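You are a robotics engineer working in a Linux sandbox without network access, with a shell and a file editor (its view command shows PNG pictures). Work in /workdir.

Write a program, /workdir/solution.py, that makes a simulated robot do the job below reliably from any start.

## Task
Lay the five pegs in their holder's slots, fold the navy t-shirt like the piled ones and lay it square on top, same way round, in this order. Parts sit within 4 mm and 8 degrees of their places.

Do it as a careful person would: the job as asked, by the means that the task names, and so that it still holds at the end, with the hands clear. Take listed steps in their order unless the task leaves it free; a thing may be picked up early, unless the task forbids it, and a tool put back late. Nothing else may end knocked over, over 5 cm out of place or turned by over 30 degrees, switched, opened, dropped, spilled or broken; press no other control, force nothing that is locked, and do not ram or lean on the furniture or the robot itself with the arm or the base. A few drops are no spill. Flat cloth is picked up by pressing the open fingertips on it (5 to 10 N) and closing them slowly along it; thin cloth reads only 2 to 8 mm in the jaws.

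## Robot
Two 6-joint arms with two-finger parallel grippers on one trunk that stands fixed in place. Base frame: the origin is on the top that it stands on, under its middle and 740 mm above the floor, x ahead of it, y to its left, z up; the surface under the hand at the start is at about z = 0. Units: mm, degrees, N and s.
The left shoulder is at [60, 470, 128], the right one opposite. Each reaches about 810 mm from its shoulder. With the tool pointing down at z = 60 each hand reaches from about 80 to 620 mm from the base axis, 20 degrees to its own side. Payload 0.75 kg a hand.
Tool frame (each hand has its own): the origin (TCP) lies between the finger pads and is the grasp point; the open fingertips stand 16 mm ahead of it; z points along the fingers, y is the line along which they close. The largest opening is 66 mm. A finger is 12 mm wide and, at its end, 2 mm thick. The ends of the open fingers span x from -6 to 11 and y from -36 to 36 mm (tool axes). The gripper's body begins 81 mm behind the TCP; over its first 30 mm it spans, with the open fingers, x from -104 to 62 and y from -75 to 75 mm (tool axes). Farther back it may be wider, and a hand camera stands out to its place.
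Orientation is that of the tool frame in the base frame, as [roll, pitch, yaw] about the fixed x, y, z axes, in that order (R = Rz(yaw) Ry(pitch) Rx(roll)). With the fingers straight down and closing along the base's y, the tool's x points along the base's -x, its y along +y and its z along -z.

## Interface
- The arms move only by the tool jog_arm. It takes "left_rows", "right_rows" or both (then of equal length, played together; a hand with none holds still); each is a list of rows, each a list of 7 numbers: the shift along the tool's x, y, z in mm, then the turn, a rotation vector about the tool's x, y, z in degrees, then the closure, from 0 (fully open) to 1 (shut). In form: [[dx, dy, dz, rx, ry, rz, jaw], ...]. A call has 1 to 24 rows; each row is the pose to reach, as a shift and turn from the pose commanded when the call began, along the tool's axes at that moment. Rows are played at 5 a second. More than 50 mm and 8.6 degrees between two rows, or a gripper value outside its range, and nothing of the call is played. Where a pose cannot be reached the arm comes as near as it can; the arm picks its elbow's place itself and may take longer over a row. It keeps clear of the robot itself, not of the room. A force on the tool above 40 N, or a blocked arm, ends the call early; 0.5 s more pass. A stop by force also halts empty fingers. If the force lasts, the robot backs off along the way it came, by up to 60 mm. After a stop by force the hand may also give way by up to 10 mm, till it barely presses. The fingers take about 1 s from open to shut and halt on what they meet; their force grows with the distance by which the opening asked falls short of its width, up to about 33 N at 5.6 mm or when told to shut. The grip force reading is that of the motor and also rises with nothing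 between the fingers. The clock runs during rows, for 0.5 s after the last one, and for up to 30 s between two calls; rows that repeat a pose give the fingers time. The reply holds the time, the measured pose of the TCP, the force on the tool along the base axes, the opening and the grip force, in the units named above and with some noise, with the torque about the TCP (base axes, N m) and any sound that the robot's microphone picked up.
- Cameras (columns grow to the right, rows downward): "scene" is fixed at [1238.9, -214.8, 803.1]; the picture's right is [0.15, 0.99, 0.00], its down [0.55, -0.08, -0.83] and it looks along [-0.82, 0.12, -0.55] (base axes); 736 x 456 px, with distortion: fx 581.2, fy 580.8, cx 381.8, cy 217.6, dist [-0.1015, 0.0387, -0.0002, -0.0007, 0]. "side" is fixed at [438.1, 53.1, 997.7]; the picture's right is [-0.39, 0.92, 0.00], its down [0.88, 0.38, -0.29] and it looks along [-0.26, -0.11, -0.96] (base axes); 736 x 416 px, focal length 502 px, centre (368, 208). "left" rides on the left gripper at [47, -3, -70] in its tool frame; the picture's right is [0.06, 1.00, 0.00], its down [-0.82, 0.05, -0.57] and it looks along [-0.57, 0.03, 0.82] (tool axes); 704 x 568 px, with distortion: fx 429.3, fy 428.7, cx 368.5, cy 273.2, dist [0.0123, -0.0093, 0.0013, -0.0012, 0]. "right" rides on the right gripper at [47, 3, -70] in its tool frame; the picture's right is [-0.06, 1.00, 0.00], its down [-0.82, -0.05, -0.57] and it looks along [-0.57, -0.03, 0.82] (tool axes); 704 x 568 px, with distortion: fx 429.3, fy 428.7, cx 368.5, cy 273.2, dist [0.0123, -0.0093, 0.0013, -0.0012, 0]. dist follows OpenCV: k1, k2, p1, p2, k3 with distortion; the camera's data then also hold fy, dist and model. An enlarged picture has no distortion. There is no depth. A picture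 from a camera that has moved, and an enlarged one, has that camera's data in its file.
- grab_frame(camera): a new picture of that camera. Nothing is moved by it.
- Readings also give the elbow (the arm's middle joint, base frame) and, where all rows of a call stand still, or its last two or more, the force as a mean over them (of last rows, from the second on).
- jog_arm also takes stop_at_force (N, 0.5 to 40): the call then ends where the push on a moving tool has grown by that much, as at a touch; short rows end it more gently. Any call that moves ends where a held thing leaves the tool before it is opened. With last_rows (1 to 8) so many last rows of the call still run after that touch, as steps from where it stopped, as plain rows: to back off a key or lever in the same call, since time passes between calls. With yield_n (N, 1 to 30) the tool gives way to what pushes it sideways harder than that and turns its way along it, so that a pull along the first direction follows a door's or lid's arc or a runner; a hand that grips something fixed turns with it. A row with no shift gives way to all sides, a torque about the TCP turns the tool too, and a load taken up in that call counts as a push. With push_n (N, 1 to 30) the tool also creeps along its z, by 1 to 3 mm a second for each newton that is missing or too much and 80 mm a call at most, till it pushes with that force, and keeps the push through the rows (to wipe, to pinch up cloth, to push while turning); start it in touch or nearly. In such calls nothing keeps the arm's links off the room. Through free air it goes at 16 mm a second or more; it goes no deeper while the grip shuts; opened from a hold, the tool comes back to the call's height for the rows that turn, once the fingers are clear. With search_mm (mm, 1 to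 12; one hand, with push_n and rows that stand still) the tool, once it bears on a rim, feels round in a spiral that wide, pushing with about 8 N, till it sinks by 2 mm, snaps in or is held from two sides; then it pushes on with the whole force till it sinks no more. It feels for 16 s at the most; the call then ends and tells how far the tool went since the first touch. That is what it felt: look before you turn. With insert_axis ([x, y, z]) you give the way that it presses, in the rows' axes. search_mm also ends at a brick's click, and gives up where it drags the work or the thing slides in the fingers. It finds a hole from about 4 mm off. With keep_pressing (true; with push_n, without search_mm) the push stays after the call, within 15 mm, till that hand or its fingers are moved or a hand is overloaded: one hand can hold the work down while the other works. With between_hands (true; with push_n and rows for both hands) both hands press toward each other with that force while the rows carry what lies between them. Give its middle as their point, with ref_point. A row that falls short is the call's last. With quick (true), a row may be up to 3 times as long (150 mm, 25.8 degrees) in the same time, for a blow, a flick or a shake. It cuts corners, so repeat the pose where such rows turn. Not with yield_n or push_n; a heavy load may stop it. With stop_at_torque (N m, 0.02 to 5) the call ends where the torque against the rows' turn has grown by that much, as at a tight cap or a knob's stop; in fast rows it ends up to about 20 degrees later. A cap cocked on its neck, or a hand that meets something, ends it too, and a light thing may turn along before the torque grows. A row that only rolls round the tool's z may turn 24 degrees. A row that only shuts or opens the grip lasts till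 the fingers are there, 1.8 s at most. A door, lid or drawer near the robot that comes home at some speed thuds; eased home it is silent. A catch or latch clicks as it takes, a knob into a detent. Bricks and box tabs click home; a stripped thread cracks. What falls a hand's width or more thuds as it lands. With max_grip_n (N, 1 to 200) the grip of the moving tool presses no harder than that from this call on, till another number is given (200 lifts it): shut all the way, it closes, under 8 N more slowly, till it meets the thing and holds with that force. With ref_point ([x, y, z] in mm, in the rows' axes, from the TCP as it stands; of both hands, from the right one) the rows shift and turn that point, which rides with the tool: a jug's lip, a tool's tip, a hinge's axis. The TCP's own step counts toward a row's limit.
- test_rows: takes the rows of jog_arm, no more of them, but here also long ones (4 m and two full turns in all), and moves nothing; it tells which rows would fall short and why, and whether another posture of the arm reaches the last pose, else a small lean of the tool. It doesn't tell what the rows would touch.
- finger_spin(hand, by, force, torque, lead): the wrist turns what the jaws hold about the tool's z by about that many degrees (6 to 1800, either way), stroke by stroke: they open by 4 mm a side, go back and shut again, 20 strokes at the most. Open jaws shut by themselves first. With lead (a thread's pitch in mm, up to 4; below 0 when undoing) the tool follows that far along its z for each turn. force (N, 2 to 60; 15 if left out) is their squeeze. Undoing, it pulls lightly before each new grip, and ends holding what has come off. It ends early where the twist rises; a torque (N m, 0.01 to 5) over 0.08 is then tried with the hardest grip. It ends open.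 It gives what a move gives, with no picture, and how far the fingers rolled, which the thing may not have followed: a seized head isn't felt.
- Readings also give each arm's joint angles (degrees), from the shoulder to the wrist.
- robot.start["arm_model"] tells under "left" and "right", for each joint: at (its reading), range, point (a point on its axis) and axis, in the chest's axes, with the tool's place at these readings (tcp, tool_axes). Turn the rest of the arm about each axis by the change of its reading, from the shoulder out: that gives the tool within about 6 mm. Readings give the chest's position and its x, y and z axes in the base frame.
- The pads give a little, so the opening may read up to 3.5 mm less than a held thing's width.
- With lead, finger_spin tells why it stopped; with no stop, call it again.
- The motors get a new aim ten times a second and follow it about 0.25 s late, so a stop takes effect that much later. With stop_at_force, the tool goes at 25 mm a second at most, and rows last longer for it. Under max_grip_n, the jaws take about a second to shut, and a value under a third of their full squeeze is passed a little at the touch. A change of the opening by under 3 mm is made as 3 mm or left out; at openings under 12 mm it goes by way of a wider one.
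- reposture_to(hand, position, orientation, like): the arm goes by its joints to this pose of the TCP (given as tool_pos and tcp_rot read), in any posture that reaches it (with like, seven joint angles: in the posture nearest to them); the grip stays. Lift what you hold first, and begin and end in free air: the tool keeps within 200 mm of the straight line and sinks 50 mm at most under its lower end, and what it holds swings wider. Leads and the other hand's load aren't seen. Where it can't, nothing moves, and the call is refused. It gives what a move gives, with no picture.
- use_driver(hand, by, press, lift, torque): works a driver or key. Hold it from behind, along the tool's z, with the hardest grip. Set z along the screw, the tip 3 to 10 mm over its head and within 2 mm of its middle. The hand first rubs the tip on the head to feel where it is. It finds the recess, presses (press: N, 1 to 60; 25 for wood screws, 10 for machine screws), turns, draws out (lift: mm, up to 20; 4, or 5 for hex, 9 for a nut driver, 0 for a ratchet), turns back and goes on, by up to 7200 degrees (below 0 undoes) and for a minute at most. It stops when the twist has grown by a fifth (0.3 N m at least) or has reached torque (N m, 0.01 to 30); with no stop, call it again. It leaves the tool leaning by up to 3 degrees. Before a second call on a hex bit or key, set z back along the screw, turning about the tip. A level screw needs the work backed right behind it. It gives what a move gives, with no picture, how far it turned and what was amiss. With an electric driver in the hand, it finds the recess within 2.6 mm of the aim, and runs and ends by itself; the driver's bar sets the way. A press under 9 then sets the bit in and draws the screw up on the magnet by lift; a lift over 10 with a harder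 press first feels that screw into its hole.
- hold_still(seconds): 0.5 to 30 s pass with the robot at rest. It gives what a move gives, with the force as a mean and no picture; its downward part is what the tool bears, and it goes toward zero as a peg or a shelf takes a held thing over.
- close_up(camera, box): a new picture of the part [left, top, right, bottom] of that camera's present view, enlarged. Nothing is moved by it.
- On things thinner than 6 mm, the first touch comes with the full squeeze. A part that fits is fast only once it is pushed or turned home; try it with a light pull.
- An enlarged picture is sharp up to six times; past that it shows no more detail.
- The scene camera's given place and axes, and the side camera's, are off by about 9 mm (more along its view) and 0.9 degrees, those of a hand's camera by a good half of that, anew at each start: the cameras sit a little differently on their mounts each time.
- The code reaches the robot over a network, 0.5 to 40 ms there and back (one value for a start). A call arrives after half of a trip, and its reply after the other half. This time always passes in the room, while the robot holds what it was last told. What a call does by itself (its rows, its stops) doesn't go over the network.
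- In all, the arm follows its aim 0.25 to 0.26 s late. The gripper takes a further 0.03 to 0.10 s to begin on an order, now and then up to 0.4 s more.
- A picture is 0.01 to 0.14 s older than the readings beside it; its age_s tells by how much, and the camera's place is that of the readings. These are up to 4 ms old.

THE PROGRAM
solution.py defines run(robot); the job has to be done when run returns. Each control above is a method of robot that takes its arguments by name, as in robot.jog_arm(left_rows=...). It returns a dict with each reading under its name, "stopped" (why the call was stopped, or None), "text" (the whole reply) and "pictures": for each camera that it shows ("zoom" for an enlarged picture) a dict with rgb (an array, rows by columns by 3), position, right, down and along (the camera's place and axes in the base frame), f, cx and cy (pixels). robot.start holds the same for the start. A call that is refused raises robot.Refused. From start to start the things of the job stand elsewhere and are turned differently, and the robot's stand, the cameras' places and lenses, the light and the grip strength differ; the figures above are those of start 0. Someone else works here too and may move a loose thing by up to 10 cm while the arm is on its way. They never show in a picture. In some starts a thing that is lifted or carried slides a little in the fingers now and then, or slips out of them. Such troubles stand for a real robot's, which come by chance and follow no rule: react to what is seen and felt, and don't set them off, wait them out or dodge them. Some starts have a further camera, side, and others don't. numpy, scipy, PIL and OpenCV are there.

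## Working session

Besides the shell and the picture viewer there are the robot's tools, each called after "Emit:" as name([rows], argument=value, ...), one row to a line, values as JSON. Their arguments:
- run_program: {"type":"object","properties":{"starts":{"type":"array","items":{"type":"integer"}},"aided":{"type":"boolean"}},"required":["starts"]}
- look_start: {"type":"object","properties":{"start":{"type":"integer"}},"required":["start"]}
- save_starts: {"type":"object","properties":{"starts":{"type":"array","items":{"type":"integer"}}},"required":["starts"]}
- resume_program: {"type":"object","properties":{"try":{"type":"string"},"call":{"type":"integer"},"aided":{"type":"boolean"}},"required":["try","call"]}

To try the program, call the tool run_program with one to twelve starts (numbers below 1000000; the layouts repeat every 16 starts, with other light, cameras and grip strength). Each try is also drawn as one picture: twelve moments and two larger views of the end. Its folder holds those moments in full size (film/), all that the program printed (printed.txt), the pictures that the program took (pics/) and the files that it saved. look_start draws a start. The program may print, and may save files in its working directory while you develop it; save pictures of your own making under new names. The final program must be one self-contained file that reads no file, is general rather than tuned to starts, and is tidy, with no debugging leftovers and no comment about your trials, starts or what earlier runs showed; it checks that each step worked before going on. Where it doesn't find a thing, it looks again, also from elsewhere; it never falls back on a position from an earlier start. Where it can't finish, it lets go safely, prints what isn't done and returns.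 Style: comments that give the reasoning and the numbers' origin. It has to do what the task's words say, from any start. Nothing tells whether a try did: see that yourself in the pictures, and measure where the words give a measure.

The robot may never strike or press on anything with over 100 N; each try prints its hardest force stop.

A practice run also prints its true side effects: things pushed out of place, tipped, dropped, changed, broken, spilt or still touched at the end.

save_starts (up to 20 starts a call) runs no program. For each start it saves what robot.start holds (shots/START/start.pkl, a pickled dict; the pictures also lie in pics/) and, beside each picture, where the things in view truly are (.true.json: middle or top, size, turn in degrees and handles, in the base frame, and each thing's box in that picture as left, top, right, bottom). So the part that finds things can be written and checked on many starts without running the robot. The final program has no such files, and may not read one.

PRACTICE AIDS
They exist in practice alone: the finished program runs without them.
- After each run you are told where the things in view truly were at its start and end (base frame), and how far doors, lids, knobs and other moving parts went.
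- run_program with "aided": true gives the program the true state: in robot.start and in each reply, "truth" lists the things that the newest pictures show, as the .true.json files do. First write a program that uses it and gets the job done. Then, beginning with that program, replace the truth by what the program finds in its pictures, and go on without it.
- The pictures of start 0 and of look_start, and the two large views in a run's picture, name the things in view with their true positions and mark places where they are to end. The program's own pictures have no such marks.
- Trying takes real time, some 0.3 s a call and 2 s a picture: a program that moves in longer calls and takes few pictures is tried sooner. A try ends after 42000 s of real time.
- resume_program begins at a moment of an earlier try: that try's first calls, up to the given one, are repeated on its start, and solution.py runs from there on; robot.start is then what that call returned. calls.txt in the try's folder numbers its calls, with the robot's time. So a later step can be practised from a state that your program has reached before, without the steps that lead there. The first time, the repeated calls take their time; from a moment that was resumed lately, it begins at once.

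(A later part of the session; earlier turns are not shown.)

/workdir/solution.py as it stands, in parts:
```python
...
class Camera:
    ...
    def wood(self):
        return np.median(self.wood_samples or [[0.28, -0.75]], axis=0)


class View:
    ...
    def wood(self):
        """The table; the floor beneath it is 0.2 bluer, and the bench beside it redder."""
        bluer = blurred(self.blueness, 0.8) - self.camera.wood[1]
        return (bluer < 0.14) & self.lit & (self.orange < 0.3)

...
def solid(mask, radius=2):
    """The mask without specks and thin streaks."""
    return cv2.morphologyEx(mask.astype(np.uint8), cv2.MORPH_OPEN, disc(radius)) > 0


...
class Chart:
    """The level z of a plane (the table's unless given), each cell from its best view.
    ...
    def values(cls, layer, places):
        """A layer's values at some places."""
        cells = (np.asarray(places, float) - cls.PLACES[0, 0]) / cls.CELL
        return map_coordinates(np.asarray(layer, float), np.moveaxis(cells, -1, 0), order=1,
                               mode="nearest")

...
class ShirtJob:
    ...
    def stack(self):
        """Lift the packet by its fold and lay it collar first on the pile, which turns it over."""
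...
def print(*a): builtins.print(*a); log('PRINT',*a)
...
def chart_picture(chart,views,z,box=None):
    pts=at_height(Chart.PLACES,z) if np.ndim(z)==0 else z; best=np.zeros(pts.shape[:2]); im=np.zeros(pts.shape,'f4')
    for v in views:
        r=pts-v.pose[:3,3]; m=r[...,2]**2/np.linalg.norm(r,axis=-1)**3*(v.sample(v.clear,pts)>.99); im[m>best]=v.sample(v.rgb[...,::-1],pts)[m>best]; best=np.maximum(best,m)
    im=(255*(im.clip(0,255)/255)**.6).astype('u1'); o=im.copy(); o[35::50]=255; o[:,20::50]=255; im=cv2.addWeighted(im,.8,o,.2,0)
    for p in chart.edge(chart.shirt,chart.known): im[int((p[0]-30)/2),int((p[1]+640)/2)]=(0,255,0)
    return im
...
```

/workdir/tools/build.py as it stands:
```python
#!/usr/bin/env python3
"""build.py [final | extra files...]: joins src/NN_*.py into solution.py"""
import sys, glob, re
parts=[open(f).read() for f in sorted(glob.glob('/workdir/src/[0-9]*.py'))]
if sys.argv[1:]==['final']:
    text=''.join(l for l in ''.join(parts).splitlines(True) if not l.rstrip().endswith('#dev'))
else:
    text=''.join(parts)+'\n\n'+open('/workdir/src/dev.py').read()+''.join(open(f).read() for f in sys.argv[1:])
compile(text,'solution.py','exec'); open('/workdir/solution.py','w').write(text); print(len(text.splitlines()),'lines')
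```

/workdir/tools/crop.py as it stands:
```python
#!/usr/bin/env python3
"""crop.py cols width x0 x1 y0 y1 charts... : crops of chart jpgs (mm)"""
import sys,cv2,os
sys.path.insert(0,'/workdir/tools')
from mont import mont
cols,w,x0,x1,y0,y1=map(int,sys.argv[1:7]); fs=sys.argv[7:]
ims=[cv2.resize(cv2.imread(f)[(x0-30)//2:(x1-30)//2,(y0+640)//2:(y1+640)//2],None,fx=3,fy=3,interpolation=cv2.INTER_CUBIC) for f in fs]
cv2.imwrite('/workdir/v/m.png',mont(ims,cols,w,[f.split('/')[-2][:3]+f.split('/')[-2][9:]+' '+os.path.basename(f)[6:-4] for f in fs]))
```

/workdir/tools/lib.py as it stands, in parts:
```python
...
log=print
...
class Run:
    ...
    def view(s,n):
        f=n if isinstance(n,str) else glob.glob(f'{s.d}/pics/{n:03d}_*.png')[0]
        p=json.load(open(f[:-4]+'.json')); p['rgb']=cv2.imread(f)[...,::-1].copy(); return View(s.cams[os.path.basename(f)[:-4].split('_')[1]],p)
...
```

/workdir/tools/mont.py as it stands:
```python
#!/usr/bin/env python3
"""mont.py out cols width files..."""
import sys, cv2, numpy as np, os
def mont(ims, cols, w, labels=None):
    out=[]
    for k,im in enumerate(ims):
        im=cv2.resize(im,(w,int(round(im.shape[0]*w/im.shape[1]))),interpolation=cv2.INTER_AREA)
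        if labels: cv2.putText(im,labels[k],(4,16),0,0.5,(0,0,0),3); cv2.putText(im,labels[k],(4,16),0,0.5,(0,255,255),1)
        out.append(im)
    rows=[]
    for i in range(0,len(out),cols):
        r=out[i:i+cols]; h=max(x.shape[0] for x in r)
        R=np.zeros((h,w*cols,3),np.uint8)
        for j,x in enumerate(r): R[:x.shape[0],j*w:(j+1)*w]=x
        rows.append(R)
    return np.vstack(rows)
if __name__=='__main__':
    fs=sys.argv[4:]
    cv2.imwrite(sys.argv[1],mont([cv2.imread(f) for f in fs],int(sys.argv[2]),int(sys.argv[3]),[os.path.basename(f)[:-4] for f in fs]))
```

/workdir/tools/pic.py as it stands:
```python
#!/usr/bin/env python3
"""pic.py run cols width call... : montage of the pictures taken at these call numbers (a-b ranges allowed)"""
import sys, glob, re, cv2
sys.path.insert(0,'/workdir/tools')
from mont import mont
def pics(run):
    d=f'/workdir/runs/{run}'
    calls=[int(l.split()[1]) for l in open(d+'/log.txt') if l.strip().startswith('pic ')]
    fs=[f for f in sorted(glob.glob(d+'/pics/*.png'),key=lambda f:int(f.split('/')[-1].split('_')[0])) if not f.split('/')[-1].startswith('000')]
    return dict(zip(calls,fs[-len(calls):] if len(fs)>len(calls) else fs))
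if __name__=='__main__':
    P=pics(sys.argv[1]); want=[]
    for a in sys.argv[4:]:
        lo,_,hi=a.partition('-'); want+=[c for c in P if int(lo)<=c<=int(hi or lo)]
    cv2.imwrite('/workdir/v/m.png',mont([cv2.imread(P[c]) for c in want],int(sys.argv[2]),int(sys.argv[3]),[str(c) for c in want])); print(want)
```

```bash
cd /workdir && F=""; for R in runs/06[89]_* runs/07[01]_*; do for c in $(awk '/^    pic/{last=$2} /^LAID/{print last}' $R/log.txt); do F="$F $(ls $R/chart_${c}_*.jpg | tail -1)"; done; awk -v R=$R '/^table/{t=$2} /^    pic/{last=$2} /^LAID/{printf "\n%s %s t%s ", substr(R,6),last,t; f=1} /^  pinch/{if(f){match($0,/left., [0-9.]+/); a=substr($0,RSTART+7,RLENGTH-7); match($0,/right., [0-9.]+/); printf "p%s/%s ",a,substr($0,RSTART+8,RLENGTH-8)}} /^  cuffs [0-9]/{match($0,/array\(\[[0-9.]+/); printf "cuffs %d x %d end %d ",$2,substr($0,RSTART+7,RLENGTH-7),$NF} /^CHECK/{if(f){n=split($0,a,/[][ ]+/); printf "=> %s | ",a[n-2]}} /^FACE|^PRINT/{f=0}' $R/log.txt; done; python3 tools/crop.py 7 280 50 620 -300 300 $F
```

```text
068_start27 266 t570.0 p5.6/3.2 cuffs 352 x 425 end 562 
068_start36 328 t566.0 p4.7/5.0 cuffs 353 x 418 end 558 
068_start37 279 t566.0 p6.2/2.0 cuffs 368 x 394 end 557 
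068_start40 658 t566.0 p4.0/3.6 cuffs 377 x 419 end 558 
069_start28 370 t572.0 p2.2/3.2 cuffs 365 x 402 end 549 
069_start31 310 t584.0 p4.9/3.5 cuffs 356 x 429 end 576 
069_start33 459 t564.0 p2.7/3.4 cuffs 364 x 427 end 556 
069_start35 491 t562.0 p5.2/4.1 cuffs 354 x 414 end 554 
069_start38 388 t564.0 p2.2/7.4 cuffs 366 x 394 end 556 
070_start41 378 t568.0 p7.2/3.8 cuffs 380 x 414 end 560 
070_start42 281 t560.0 p5.1/2.0 cuffs 355 x 420 end 552 
070_start45 278 t568.0 p7.3/6.3 cuffs 360 x 368 end 541 
070_start48 285 t560.0 p3.5/2.0 cuffs 354 x 421 end 552 
070_start50 464 t562.0 p3.5/4.3 cuffs 366 x 398 end 548 
070_start55 288 t566.0 p3.9/3.1 cuffs 356 x 427 end 558 
071_start43 276 t574.0 p3.4/7.2 cuffs 362 x 438 end 566 
071_start44 360 t570.0 p3.3/4.3 cuffs 353 x 420 end 562 
071_start46 904 t574.0 p4.0/3.9 cuffs 358 x 395 end 566 
071_start49 354 t568.0 p3.5/7.4 cuffs 360 x 431 end 560 
071_start51 398 t560.0 p4.1/4.8 cuffs 354 x 420 end 552 
071_start57 308 t584.0 p3.8/8.4 cuffs 374 x 401 end 571 awk: cmd. line:1: (FILENAME=runs/068_start27/log.txt FNR=452) fatal: split: second argument is not an array
awk: cmd. line:1: (FILENAME=runs/068_start36/log.txt FNR=536) fatal: split: second argument is not an array
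awk: cmd. line:1: (FILENAME=runs/068_start37/log.txt FNR=458) fatal: split: second argument is not an array
awk: cmd. line:1: (FILENAME=runs/068_start40/log.txt FNR=1051) fatal: split: second argument is not an array
awk: cmd. line:1: (FILENAME=runs/069_start28/log.txt FNR=599) fatal: split: second argument is not an array
awk: cmd. line:1: (FILENAME=runs/069_start31/log.txt FNR=513) fatal: split: second argument is not an array
awk: cmd. line:1: (FILENAME=runs/069_start33/log.txt FNR=740) fatal: split: second argument is not an array
awk: cmd. line:1: (FILENAME=runs/069_start35/log.txt FNR=776) fatal: split: second argument is not an array
awk: cmd. line:1: (FILENAME=runs/069_start38/log.txt FNR=640) fatal: split: second argument is not an array
awk: cmd. line:1: (FILENAME=runs/070_start41/log.txt FNR=624) fatal: split: second argument is not an array
awk: cmd. line:1: (FILENAME=runs/070_start42/log.txt FNR=461) fatal: split: second argument is not an array
awk: cmd. line:1: (FILENAME=runs/070_start45/log.txt FNR=466) fatal: split: second argument is not an array
awk: cmd. line:1: (FILENAME=runs/070_start48/log.txt FNR=468) fatal: split: second argument is not an array
awk: cmd. line:1: (FILENAME=runs/070_start50/log.txt FNR=733) fatal: split: second argument is not an array
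awk: cmd. line:1: (FILENAME=runs/070_start55/log.txt FNR=491) fatal: split: second argument is not an array
awk: cmd. line:1: (FILENAME=runs/071_start43/log.txt FNR=473) fatal: split: second argument is not an array
awk: cmd. line:1: (FILENAME=runs/071_start44/log.txt FNR=582) fatal: split: second argument is not an array
awk: cmd. line:1: (FILENAME=runs/071_start46/log.txt FNR=1434) fatal: split: second argument is not an array
awk: cmd. line:1: (FILENAME=runs/071_start49/log.txt FNR=568) fatal: split: second argument is not an array
awk: cmd. line:1: (FILENAME=runs/071_start51/log.txt FNR=649) fatal: split: second argument is not an array
```

View /workdir/v/m.png

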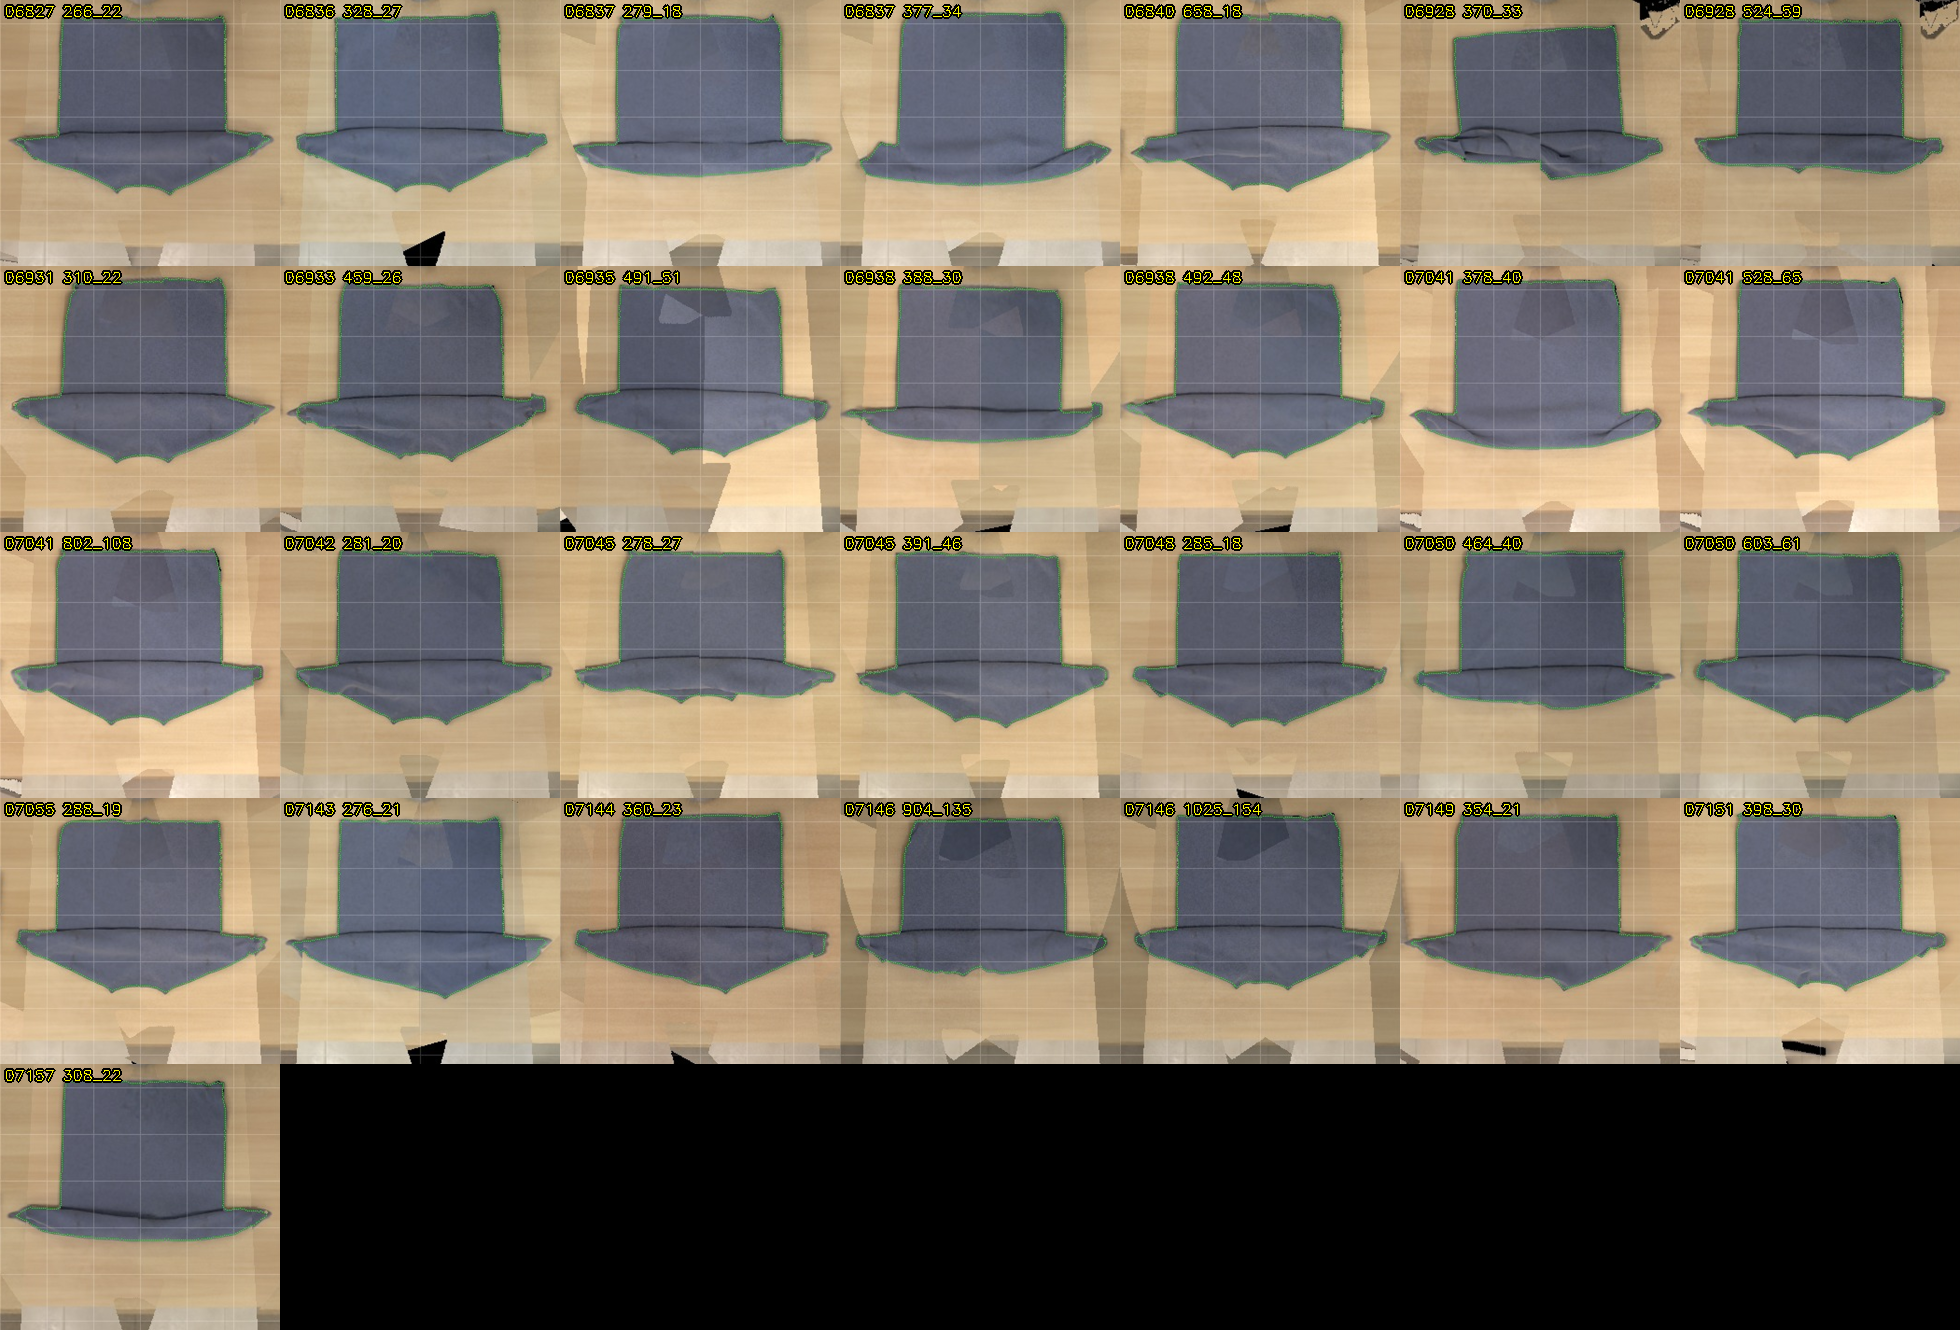

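```bash
cd /workdir && cat > tools/t_front.py <<'EOF'
exec(open('/workdir/tools/lib.py').read())
from pic import pics
import re
ims=[];names=[]
for run in sorted(glob.glob('/workdir/runs/069_*')+glob.glob('/workdir/runs/07[01]_*')):
    name=os.path.basename(run); P=pics(name); r=Run(name,'room'); last=[]; out=[]
    for l in open(run+'/log.txt'):
        m=re.match(r'    pic (\d+)',l)
        if m: last.append(int(m[1]))
        if l.startswith(('table','LAID')) and len(out)<2:
            V=[r.view(P[k]) for k in last[-3:]]; row=[]
            x,y=np.moveaxis(Chart.PLACES,-1,0)
            for vs in (V,V[:1],V[1:2],V[2:]):
                c=Chart(vs,0); wood=solid(c.wood,5); f=(x*wood).max(0)
                seen=Chart.values(c.known,np.stack([f+16,y[0]],-1))>.5
                ok=wood.any(0)&seen&(abs(y[0])<280)&(f>500)
                row.append('%s'%np.percentile(f[ok],[20,50,80]).astype(int) if ok.any() else '-')
            out.append(' '.join(row))
            if l.startswith('table'):
                out[-1]=l.split()[1]+' '+out[-1]
                if name[-2:] in('57','31','43','48'):
                    c=Chart(V); im=chart_picture(c,V,4.0); e=cv2.Canny(solid(c.wood,5).astype('u1')*255,50,100)>0; im[e]=(255,0,0); ims.append(im); names.append(name)
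    print(name,' | '.join(out))
cv2.imwrite('/workdir/v/m.png',mont(ims,2,730,names))
EOF
python3 tools/t_front.py; grep -o '"name": "[^"]*"' start0/pics/*.json shots/0/pics/*true.json 2>/dev/null | cut -d'"' -f4 | sort | uniq -c; printf 'def run(robot):\n    print(robot.start["clock"])\n' > solution.py
```

```text
069_start28 572.0 [570 574 576] [570 572 574] [570 572 576] [576 576 578] | [572 574 576] [570 572 574] [570 572 576] [576 576 578]
069_start31 584.0 [568 568 586] [568 568 568] [568 568 568] [586 586 588] | [568 568 586] [568 568 568] [568 568 568] [586 586 588]
069_start32 560.0 [564 564 564] [562 562 564] [562 564 564] [564 564 564]
069_start33 564.0 [562 564 574] [560 562 564] [562 564 566] [574 576 576] | [562 564 574] [560 562 564] [562 564 566] [574 576 576]
069_start35 562.0 [562 562 566] [550 562 562] [562 564 566] [566 568 568] | [562 562 566] [562 562 564] [562 564 564] [566 568 568]
069_start38 564.0 [566 568 582] [564 566 568] [566 568 568] [582 598 606] | [566 568 579] [564 566 566] [566 568 568] [582 596 606]
070_start41 568.0 [568 570 572] [568 568 570] [570 570 572] [576 576 576] | [570 570 574] [568 568 570] [570 570 572] [576 576 576]
070_start42 560.0 [562 568 570] [562 564 568] [564 568 568] [580 582 584] | [562 568 570] [562 564 568] [564 568 568] [580 582 584]
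070_start45 568.0 [564 570 572] [566 568 572] [564 566 570] [582 584 584] | [564 570 572] [566 568 572] [564 566 570] [582 584 584]
070_start48 560.0 [564 566 570] [562 564 564] [564 564 566] [570 570 572] | [564 566 570] [562 564 564] [564 564 566] [570 570 572]
070_start50 562.0 [566 566 568] [566 566 568] [566 566 566] [576 576 578] | [566 568 568] [566 568 568] [566 566 566] [576 578 578]
070_start55 566.0 [570 572 576] [570 570 572] [568 570 570] [580 580 580] | [570 572 576] [570 570 572] [570 570 570] [580 580 580]
071_start43 574.0 [570 572 576] [572 572 574] [570 572 574] [588 590 590] | [570 572 576] [572 572 574] [570 572 574] [588 590 590]
071_start44 570.0 [570 574 576] [570 572 574] [570 574 574] [580 582 582] | [570 574 576] [570 574 574] [570 572 574] [580 582 582]
071_start46 574.0 [568 568 570] [566 568 568] [568 568 570] [576 578 578] | [568 568 570] [566 568 568] [568 568 570] [576 578 578]
071_start49 568.0 [566 566 580] [564 566 568] [566 568 568] [582 584 584] | [566 566 582] [564 566 566] [566 568 568] [582 584 584]
071_start51 560.0 [562 564 564] [561 563 564] [562 562 564] [564 566 568] | [562 564 564] [560 562 564] [560 562 564] [564 566 568]
071_start57 584.0 [568 570 580] [568 570 570] [568 570 570] [584 584 586] | [568 570 582] [570 570 570] [568 570 570] [584 584 586]
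     20 line peg
      4 navy t-shirt
      4 peg holder
```

View /workdir/v/m.png

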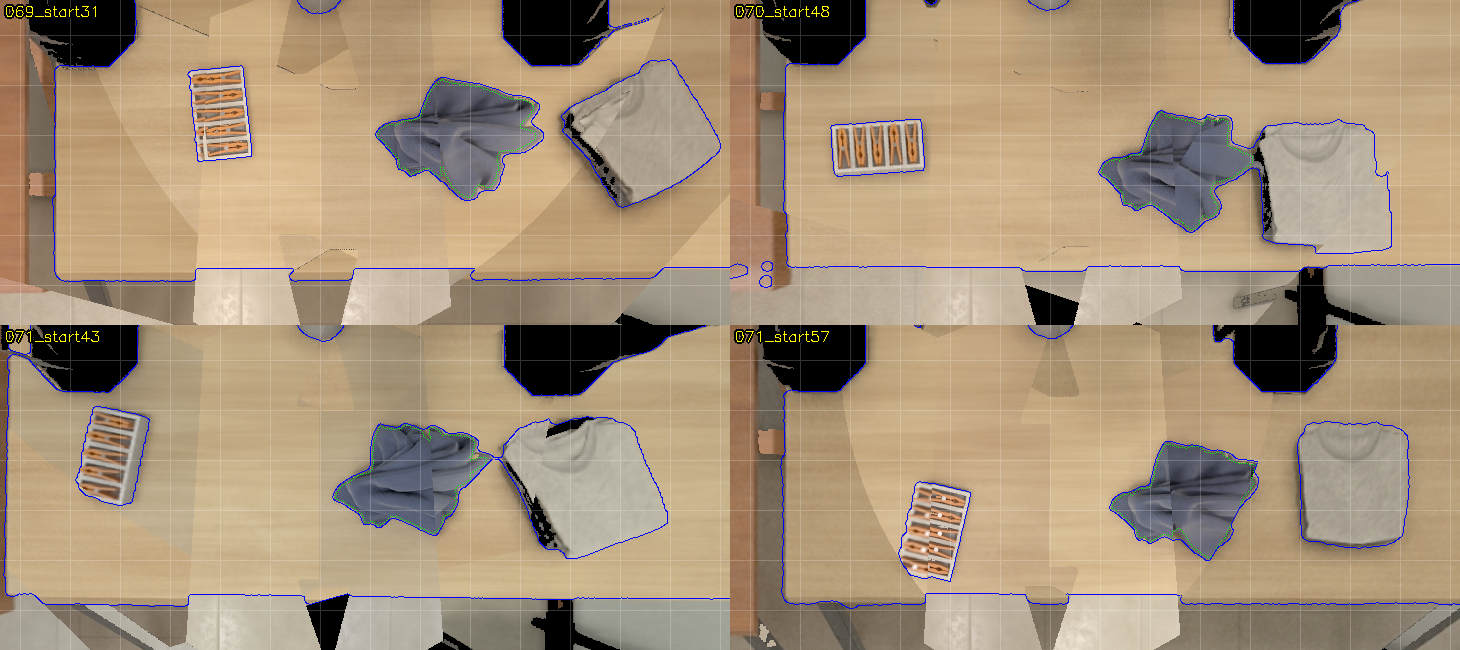

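Emit:
resume_program(try="071_start57", call=1, aided=true)

```text
start 57: the program ran to its end; ended at 1 s after 0 calls; force stops 0; side effects: none; picture: runs/072_start57/film.png
truly, at the start (base frame, mm): peg holder middle [435.0, -227.0, 8.0], turned 77.0 degrees; line peg middle [440.0, -27.0, 8.0], turned 169.0 degrees; line peg middle [316.0, 37.0, 8.0], turned 3.0 degrees; line peg middle [439.0, -100.0, 8.0], turned 128.0 degrees; line peg middle [163.0, -22.0, 8.0], turned 127.0 degrees; line peg middle [260.0, -193.0, 8.0], turned -90.0 degrees; navy t-shirt middle [373.0, 273.0, 26.0], its own corners (two of the hem, then the upper outer ends) [[427.0, 298.0, 6.0], [403.0, 250.0, 2.0], [362.0, 306.0, 1.0], [379.0, 127.0, 7.0]], the middle of its top edge [334.0, 233.0, 2.0], 20% lying open
truly, at the end (base frame, mm): peg holder middle [435.0, -227.0, 8.0], turned 77.0 degrees; line peg middle [440.0, -27.0, 8.0], turned 169.0 degrees; line peg middle [316.0, 37.0, 8.0], turned 3.0 degrees; line peg middle [439.0, -100.0, 8.0], turned 128.0 degrees; line peg middle [163.0, -22.0, 8.0], turned 127.0 degrees; line peg middle [260.0, -193.0, 8.0], turned -90.0 degrees; navy t-shirt middle [373.0, 273.0, 26.0], its own corners (two of the hem, then the upper outer ends) [[427.0, 298.0, 6.0], [403.0, 250.0, 2.0], [362.0, 306.0, 1.0], [379.0, 127.0, 7.0]], the middle of its top edge [334.0, 233.0, 2.0], 20% lying open
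1.1
```

```bash
cd /workdir && python3 tools/build.py; grep -n "slipped\|cannot reach" runs/071_start46/log.txt | cut -d: -f1 | while read n; do sed -n "$((n-9)),${n}p" runs/071_start46/log.txt | cut -c1-200; echo; done
```

```text
2486 lines
    t=470.6 w=1655 #288 n=2 r tip=[ 245.5 -240.   420.2] miss=[-4.5  2.5  0.2] F=[2.6 5.7 2.2] w=4.0
    pic 289 scene
HANG 250 [149.4   5.6] 
    t=471.7 w=1664 #290 n=2 l tip=[251.3 237.9 418.8] miss=[ 1.3 -4.6 -1.2] F=[ 0.4 -4.8  0.1] w=7.5
    t=471.7 w=1664 #290 n=2 r tip=[ 245.2 -240.2  419.9] miss=[-4.8  2.3 -0.1] F=[1.4 4.7 2.4] w=4.0
    pic 291 scene
HANG 211 [135.3  12.4] 
    t=476.6 w=1718 #292 n=21 l tip=[268.5 256.8 155.6] miss=[ 98.5   1.8 105.6] F=[-1.8  0.5 -0.5] w=0.0 !! stopped in row 18 (left hand): the held thing left the tool; the commanded pose is now the m
    t=476.6 w=1718 #292 n=21 r tip=[ 265.3 -255.3  157. ] miss=[ 95.3  -0.3 107. ] F=[1.2 0.4 0.9] w=4.0 !! stopped in row 18 (left hand): the held thing left the tool; the commanded pose is now the m
PRINT Shirt: the shirt slipped out of the fingers

  length 542.0 
    t=946.9 w=4350 #529 n=22 r tip=[ 325.2 -330.5  336.1] miss=[-4.8  4.5  6.1] F=[ 4.  -0.9  1.9] w=4.4
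    t=950.6 w=4381 #530 n=16 l tip=[328.4  44.1 155.2] miss=[-1.6  2.6  3.9] F=[-3.7  6.3 -1.8] w=64.4
    pic 531 left
    pic 532 scene
  corner left [330. -10.] [ 355.5 -205. ] 
    t=952.6 w=4405 #533 n=6 l tip=[333.1 -71.  168.5] miss=[0.4 1.6 3.3] F=[-4.2  9.5 -2.2] w=64.4
    pic 534 left
  corner left [ 355.5 -205. ] [ 361.5 -203. ] 
PRINT Shirt: the left hand cannot reach the shirt

  length 444.0 
    t=1004.2 w=4804 #557 n=20 r tip=[ 326.9 -279.7  278.6] miss=[-3.1  1.   2.2] F=[3.  0.8 0.9] w=3.5
    t=1007.9 w=4849 #558 n=16 l tip=[329.9  44.8 156.6] miss=[-0.1  3.3  5.3] F=[-3.9  5.3 -1.1] w=64.1
    pic 559 left
    pic 560 scene
  corner left [330. -10.] [ 382.6 -175.2] 
    t=1009.9 w=4876 #561 n=6 l tip=[357.7 -40.7 168.6] miss=[0.6 3.1 2.8] F=[-2.9  5.3 -1.7] w=64.1
    pic 562 left
  corner left [ 382.6 -175.2] [ 386.  -175.2] 
PRINT Shirt: the left hand cannot reach the shirt

    t=1338.5 w=7726 #732 n=2 r tip=[264.9 102.8  41.4] miss=[-5.2 -2.4 -6.7] F=[-0.6 -0.1 -2.5] w=4.5
    t=1342.0 w=7773 #733 n=15 l tip=[250.7 238.  420. ] miss=[ 0.7 -4.5 -0. ] F=[ 2.  -5.4  3.2] w=3.6
    t=1342.0 w=7773 #733 n=15 r tip=[ 247.  -236.4  417.8] miss=[-3.   6.1 -2.2] F=[2.4 5.  3.7] w=4.5
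    t=1343.2 w=7784 #734 n=2 l tip=[248.9 239.  419.6] miss=[-1.1 -3.5 -0.4] F=[ 1.6 -6.   2.4] w=3.6
    t=1343.2 w=7784 #734 n=2 r tip=[ 246.  -237.   417.6] miss=[-4.   5.5 -2.4] F=[-1.5  3.7 -2.4] w=4.5
    pic 735 scene
HANG 131 [175.2 -10. ] 
    t=1348.2 w=7846 #736 n=21 l tip=[168.9 258.6  50.3] miss=[-1.1  3.6  0.3] F=[ 3.  -1.9 -1. ] w=0.0 !! stopped in row 21 (left hand): the held thing left the tool; the commanded pose is now the mea
    t=1348.2 w=7846 #736 n=21 r tip=[ 169.2 -257.5   49. ] miss=[-0.8 -2.5 -1. ] F=[0.8 1.2 0.7] w=4.5 !! stopped in row 21 (left hand): the held thing left the tool; the commanded pose is now the mea
PRINT Shirt: the shirt slipped out of the fingers

  length 534.0 
    t=1400.7 w=8265 #759 n=22 r tip=[ 329.2 -340.3  330.4] miss=[-0.8 -5.3  0.4] F=[ 3.  -0.6  0.6] w=6.6
    t=1404.5 w=8295 #760 n=16 l tip=[332.   42.7 158.5] miss=[2.  1.2 7.2] F=[-3.3  4.2 -1.9] w=66.0
    pic 761 left
    pic 762 scene
  corner left [330. -10.] [ 396.  -193.2] 
    t=1406.7 w=8314 #763 n=7 l tip=[370.6 -51.9 168.5] miss=[ 4.1  2.4 10.7] F=[-2.2  5.8 -1.5] w=66.0
    pic 764 left
  corner left [ 396.  -193.2] [ 403.7 -193.3] 
PRINT Shirt: the left hand cannot reach the shirt

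  length 480.0 
    t=1456.9 w=8596 #787 n=22 r tip=[ 325.8 -337.   328.8] miss=[-4.2 -2.  -1.2] F=[ 2.6 -0.2  0.9] w=8.1
    t=1460.7 w=8618 #788 n=16 l tip=[331.   40.2 160.7] miss=[ 1.  -1.3  9.4] F=[-3.3  5.5 -2.4] w=64.1
    pic 789 left
    pic 790 scene
  corner left [330. -10.] [ 325.7 -225.4] 
    t=1462.7 w=8630 #791 n=6 l tip=[303.1 -86.6 165.5] miss=[ 0.5 -2.4  9.2] F=[-0.7  2.1 -0.1] w=64.1
    pic 792 left
  corner left [ 325.7 -225.4] [ 325.9 -223.1] 
PRINT Shirt: the left hand cannot reach the shirt
```

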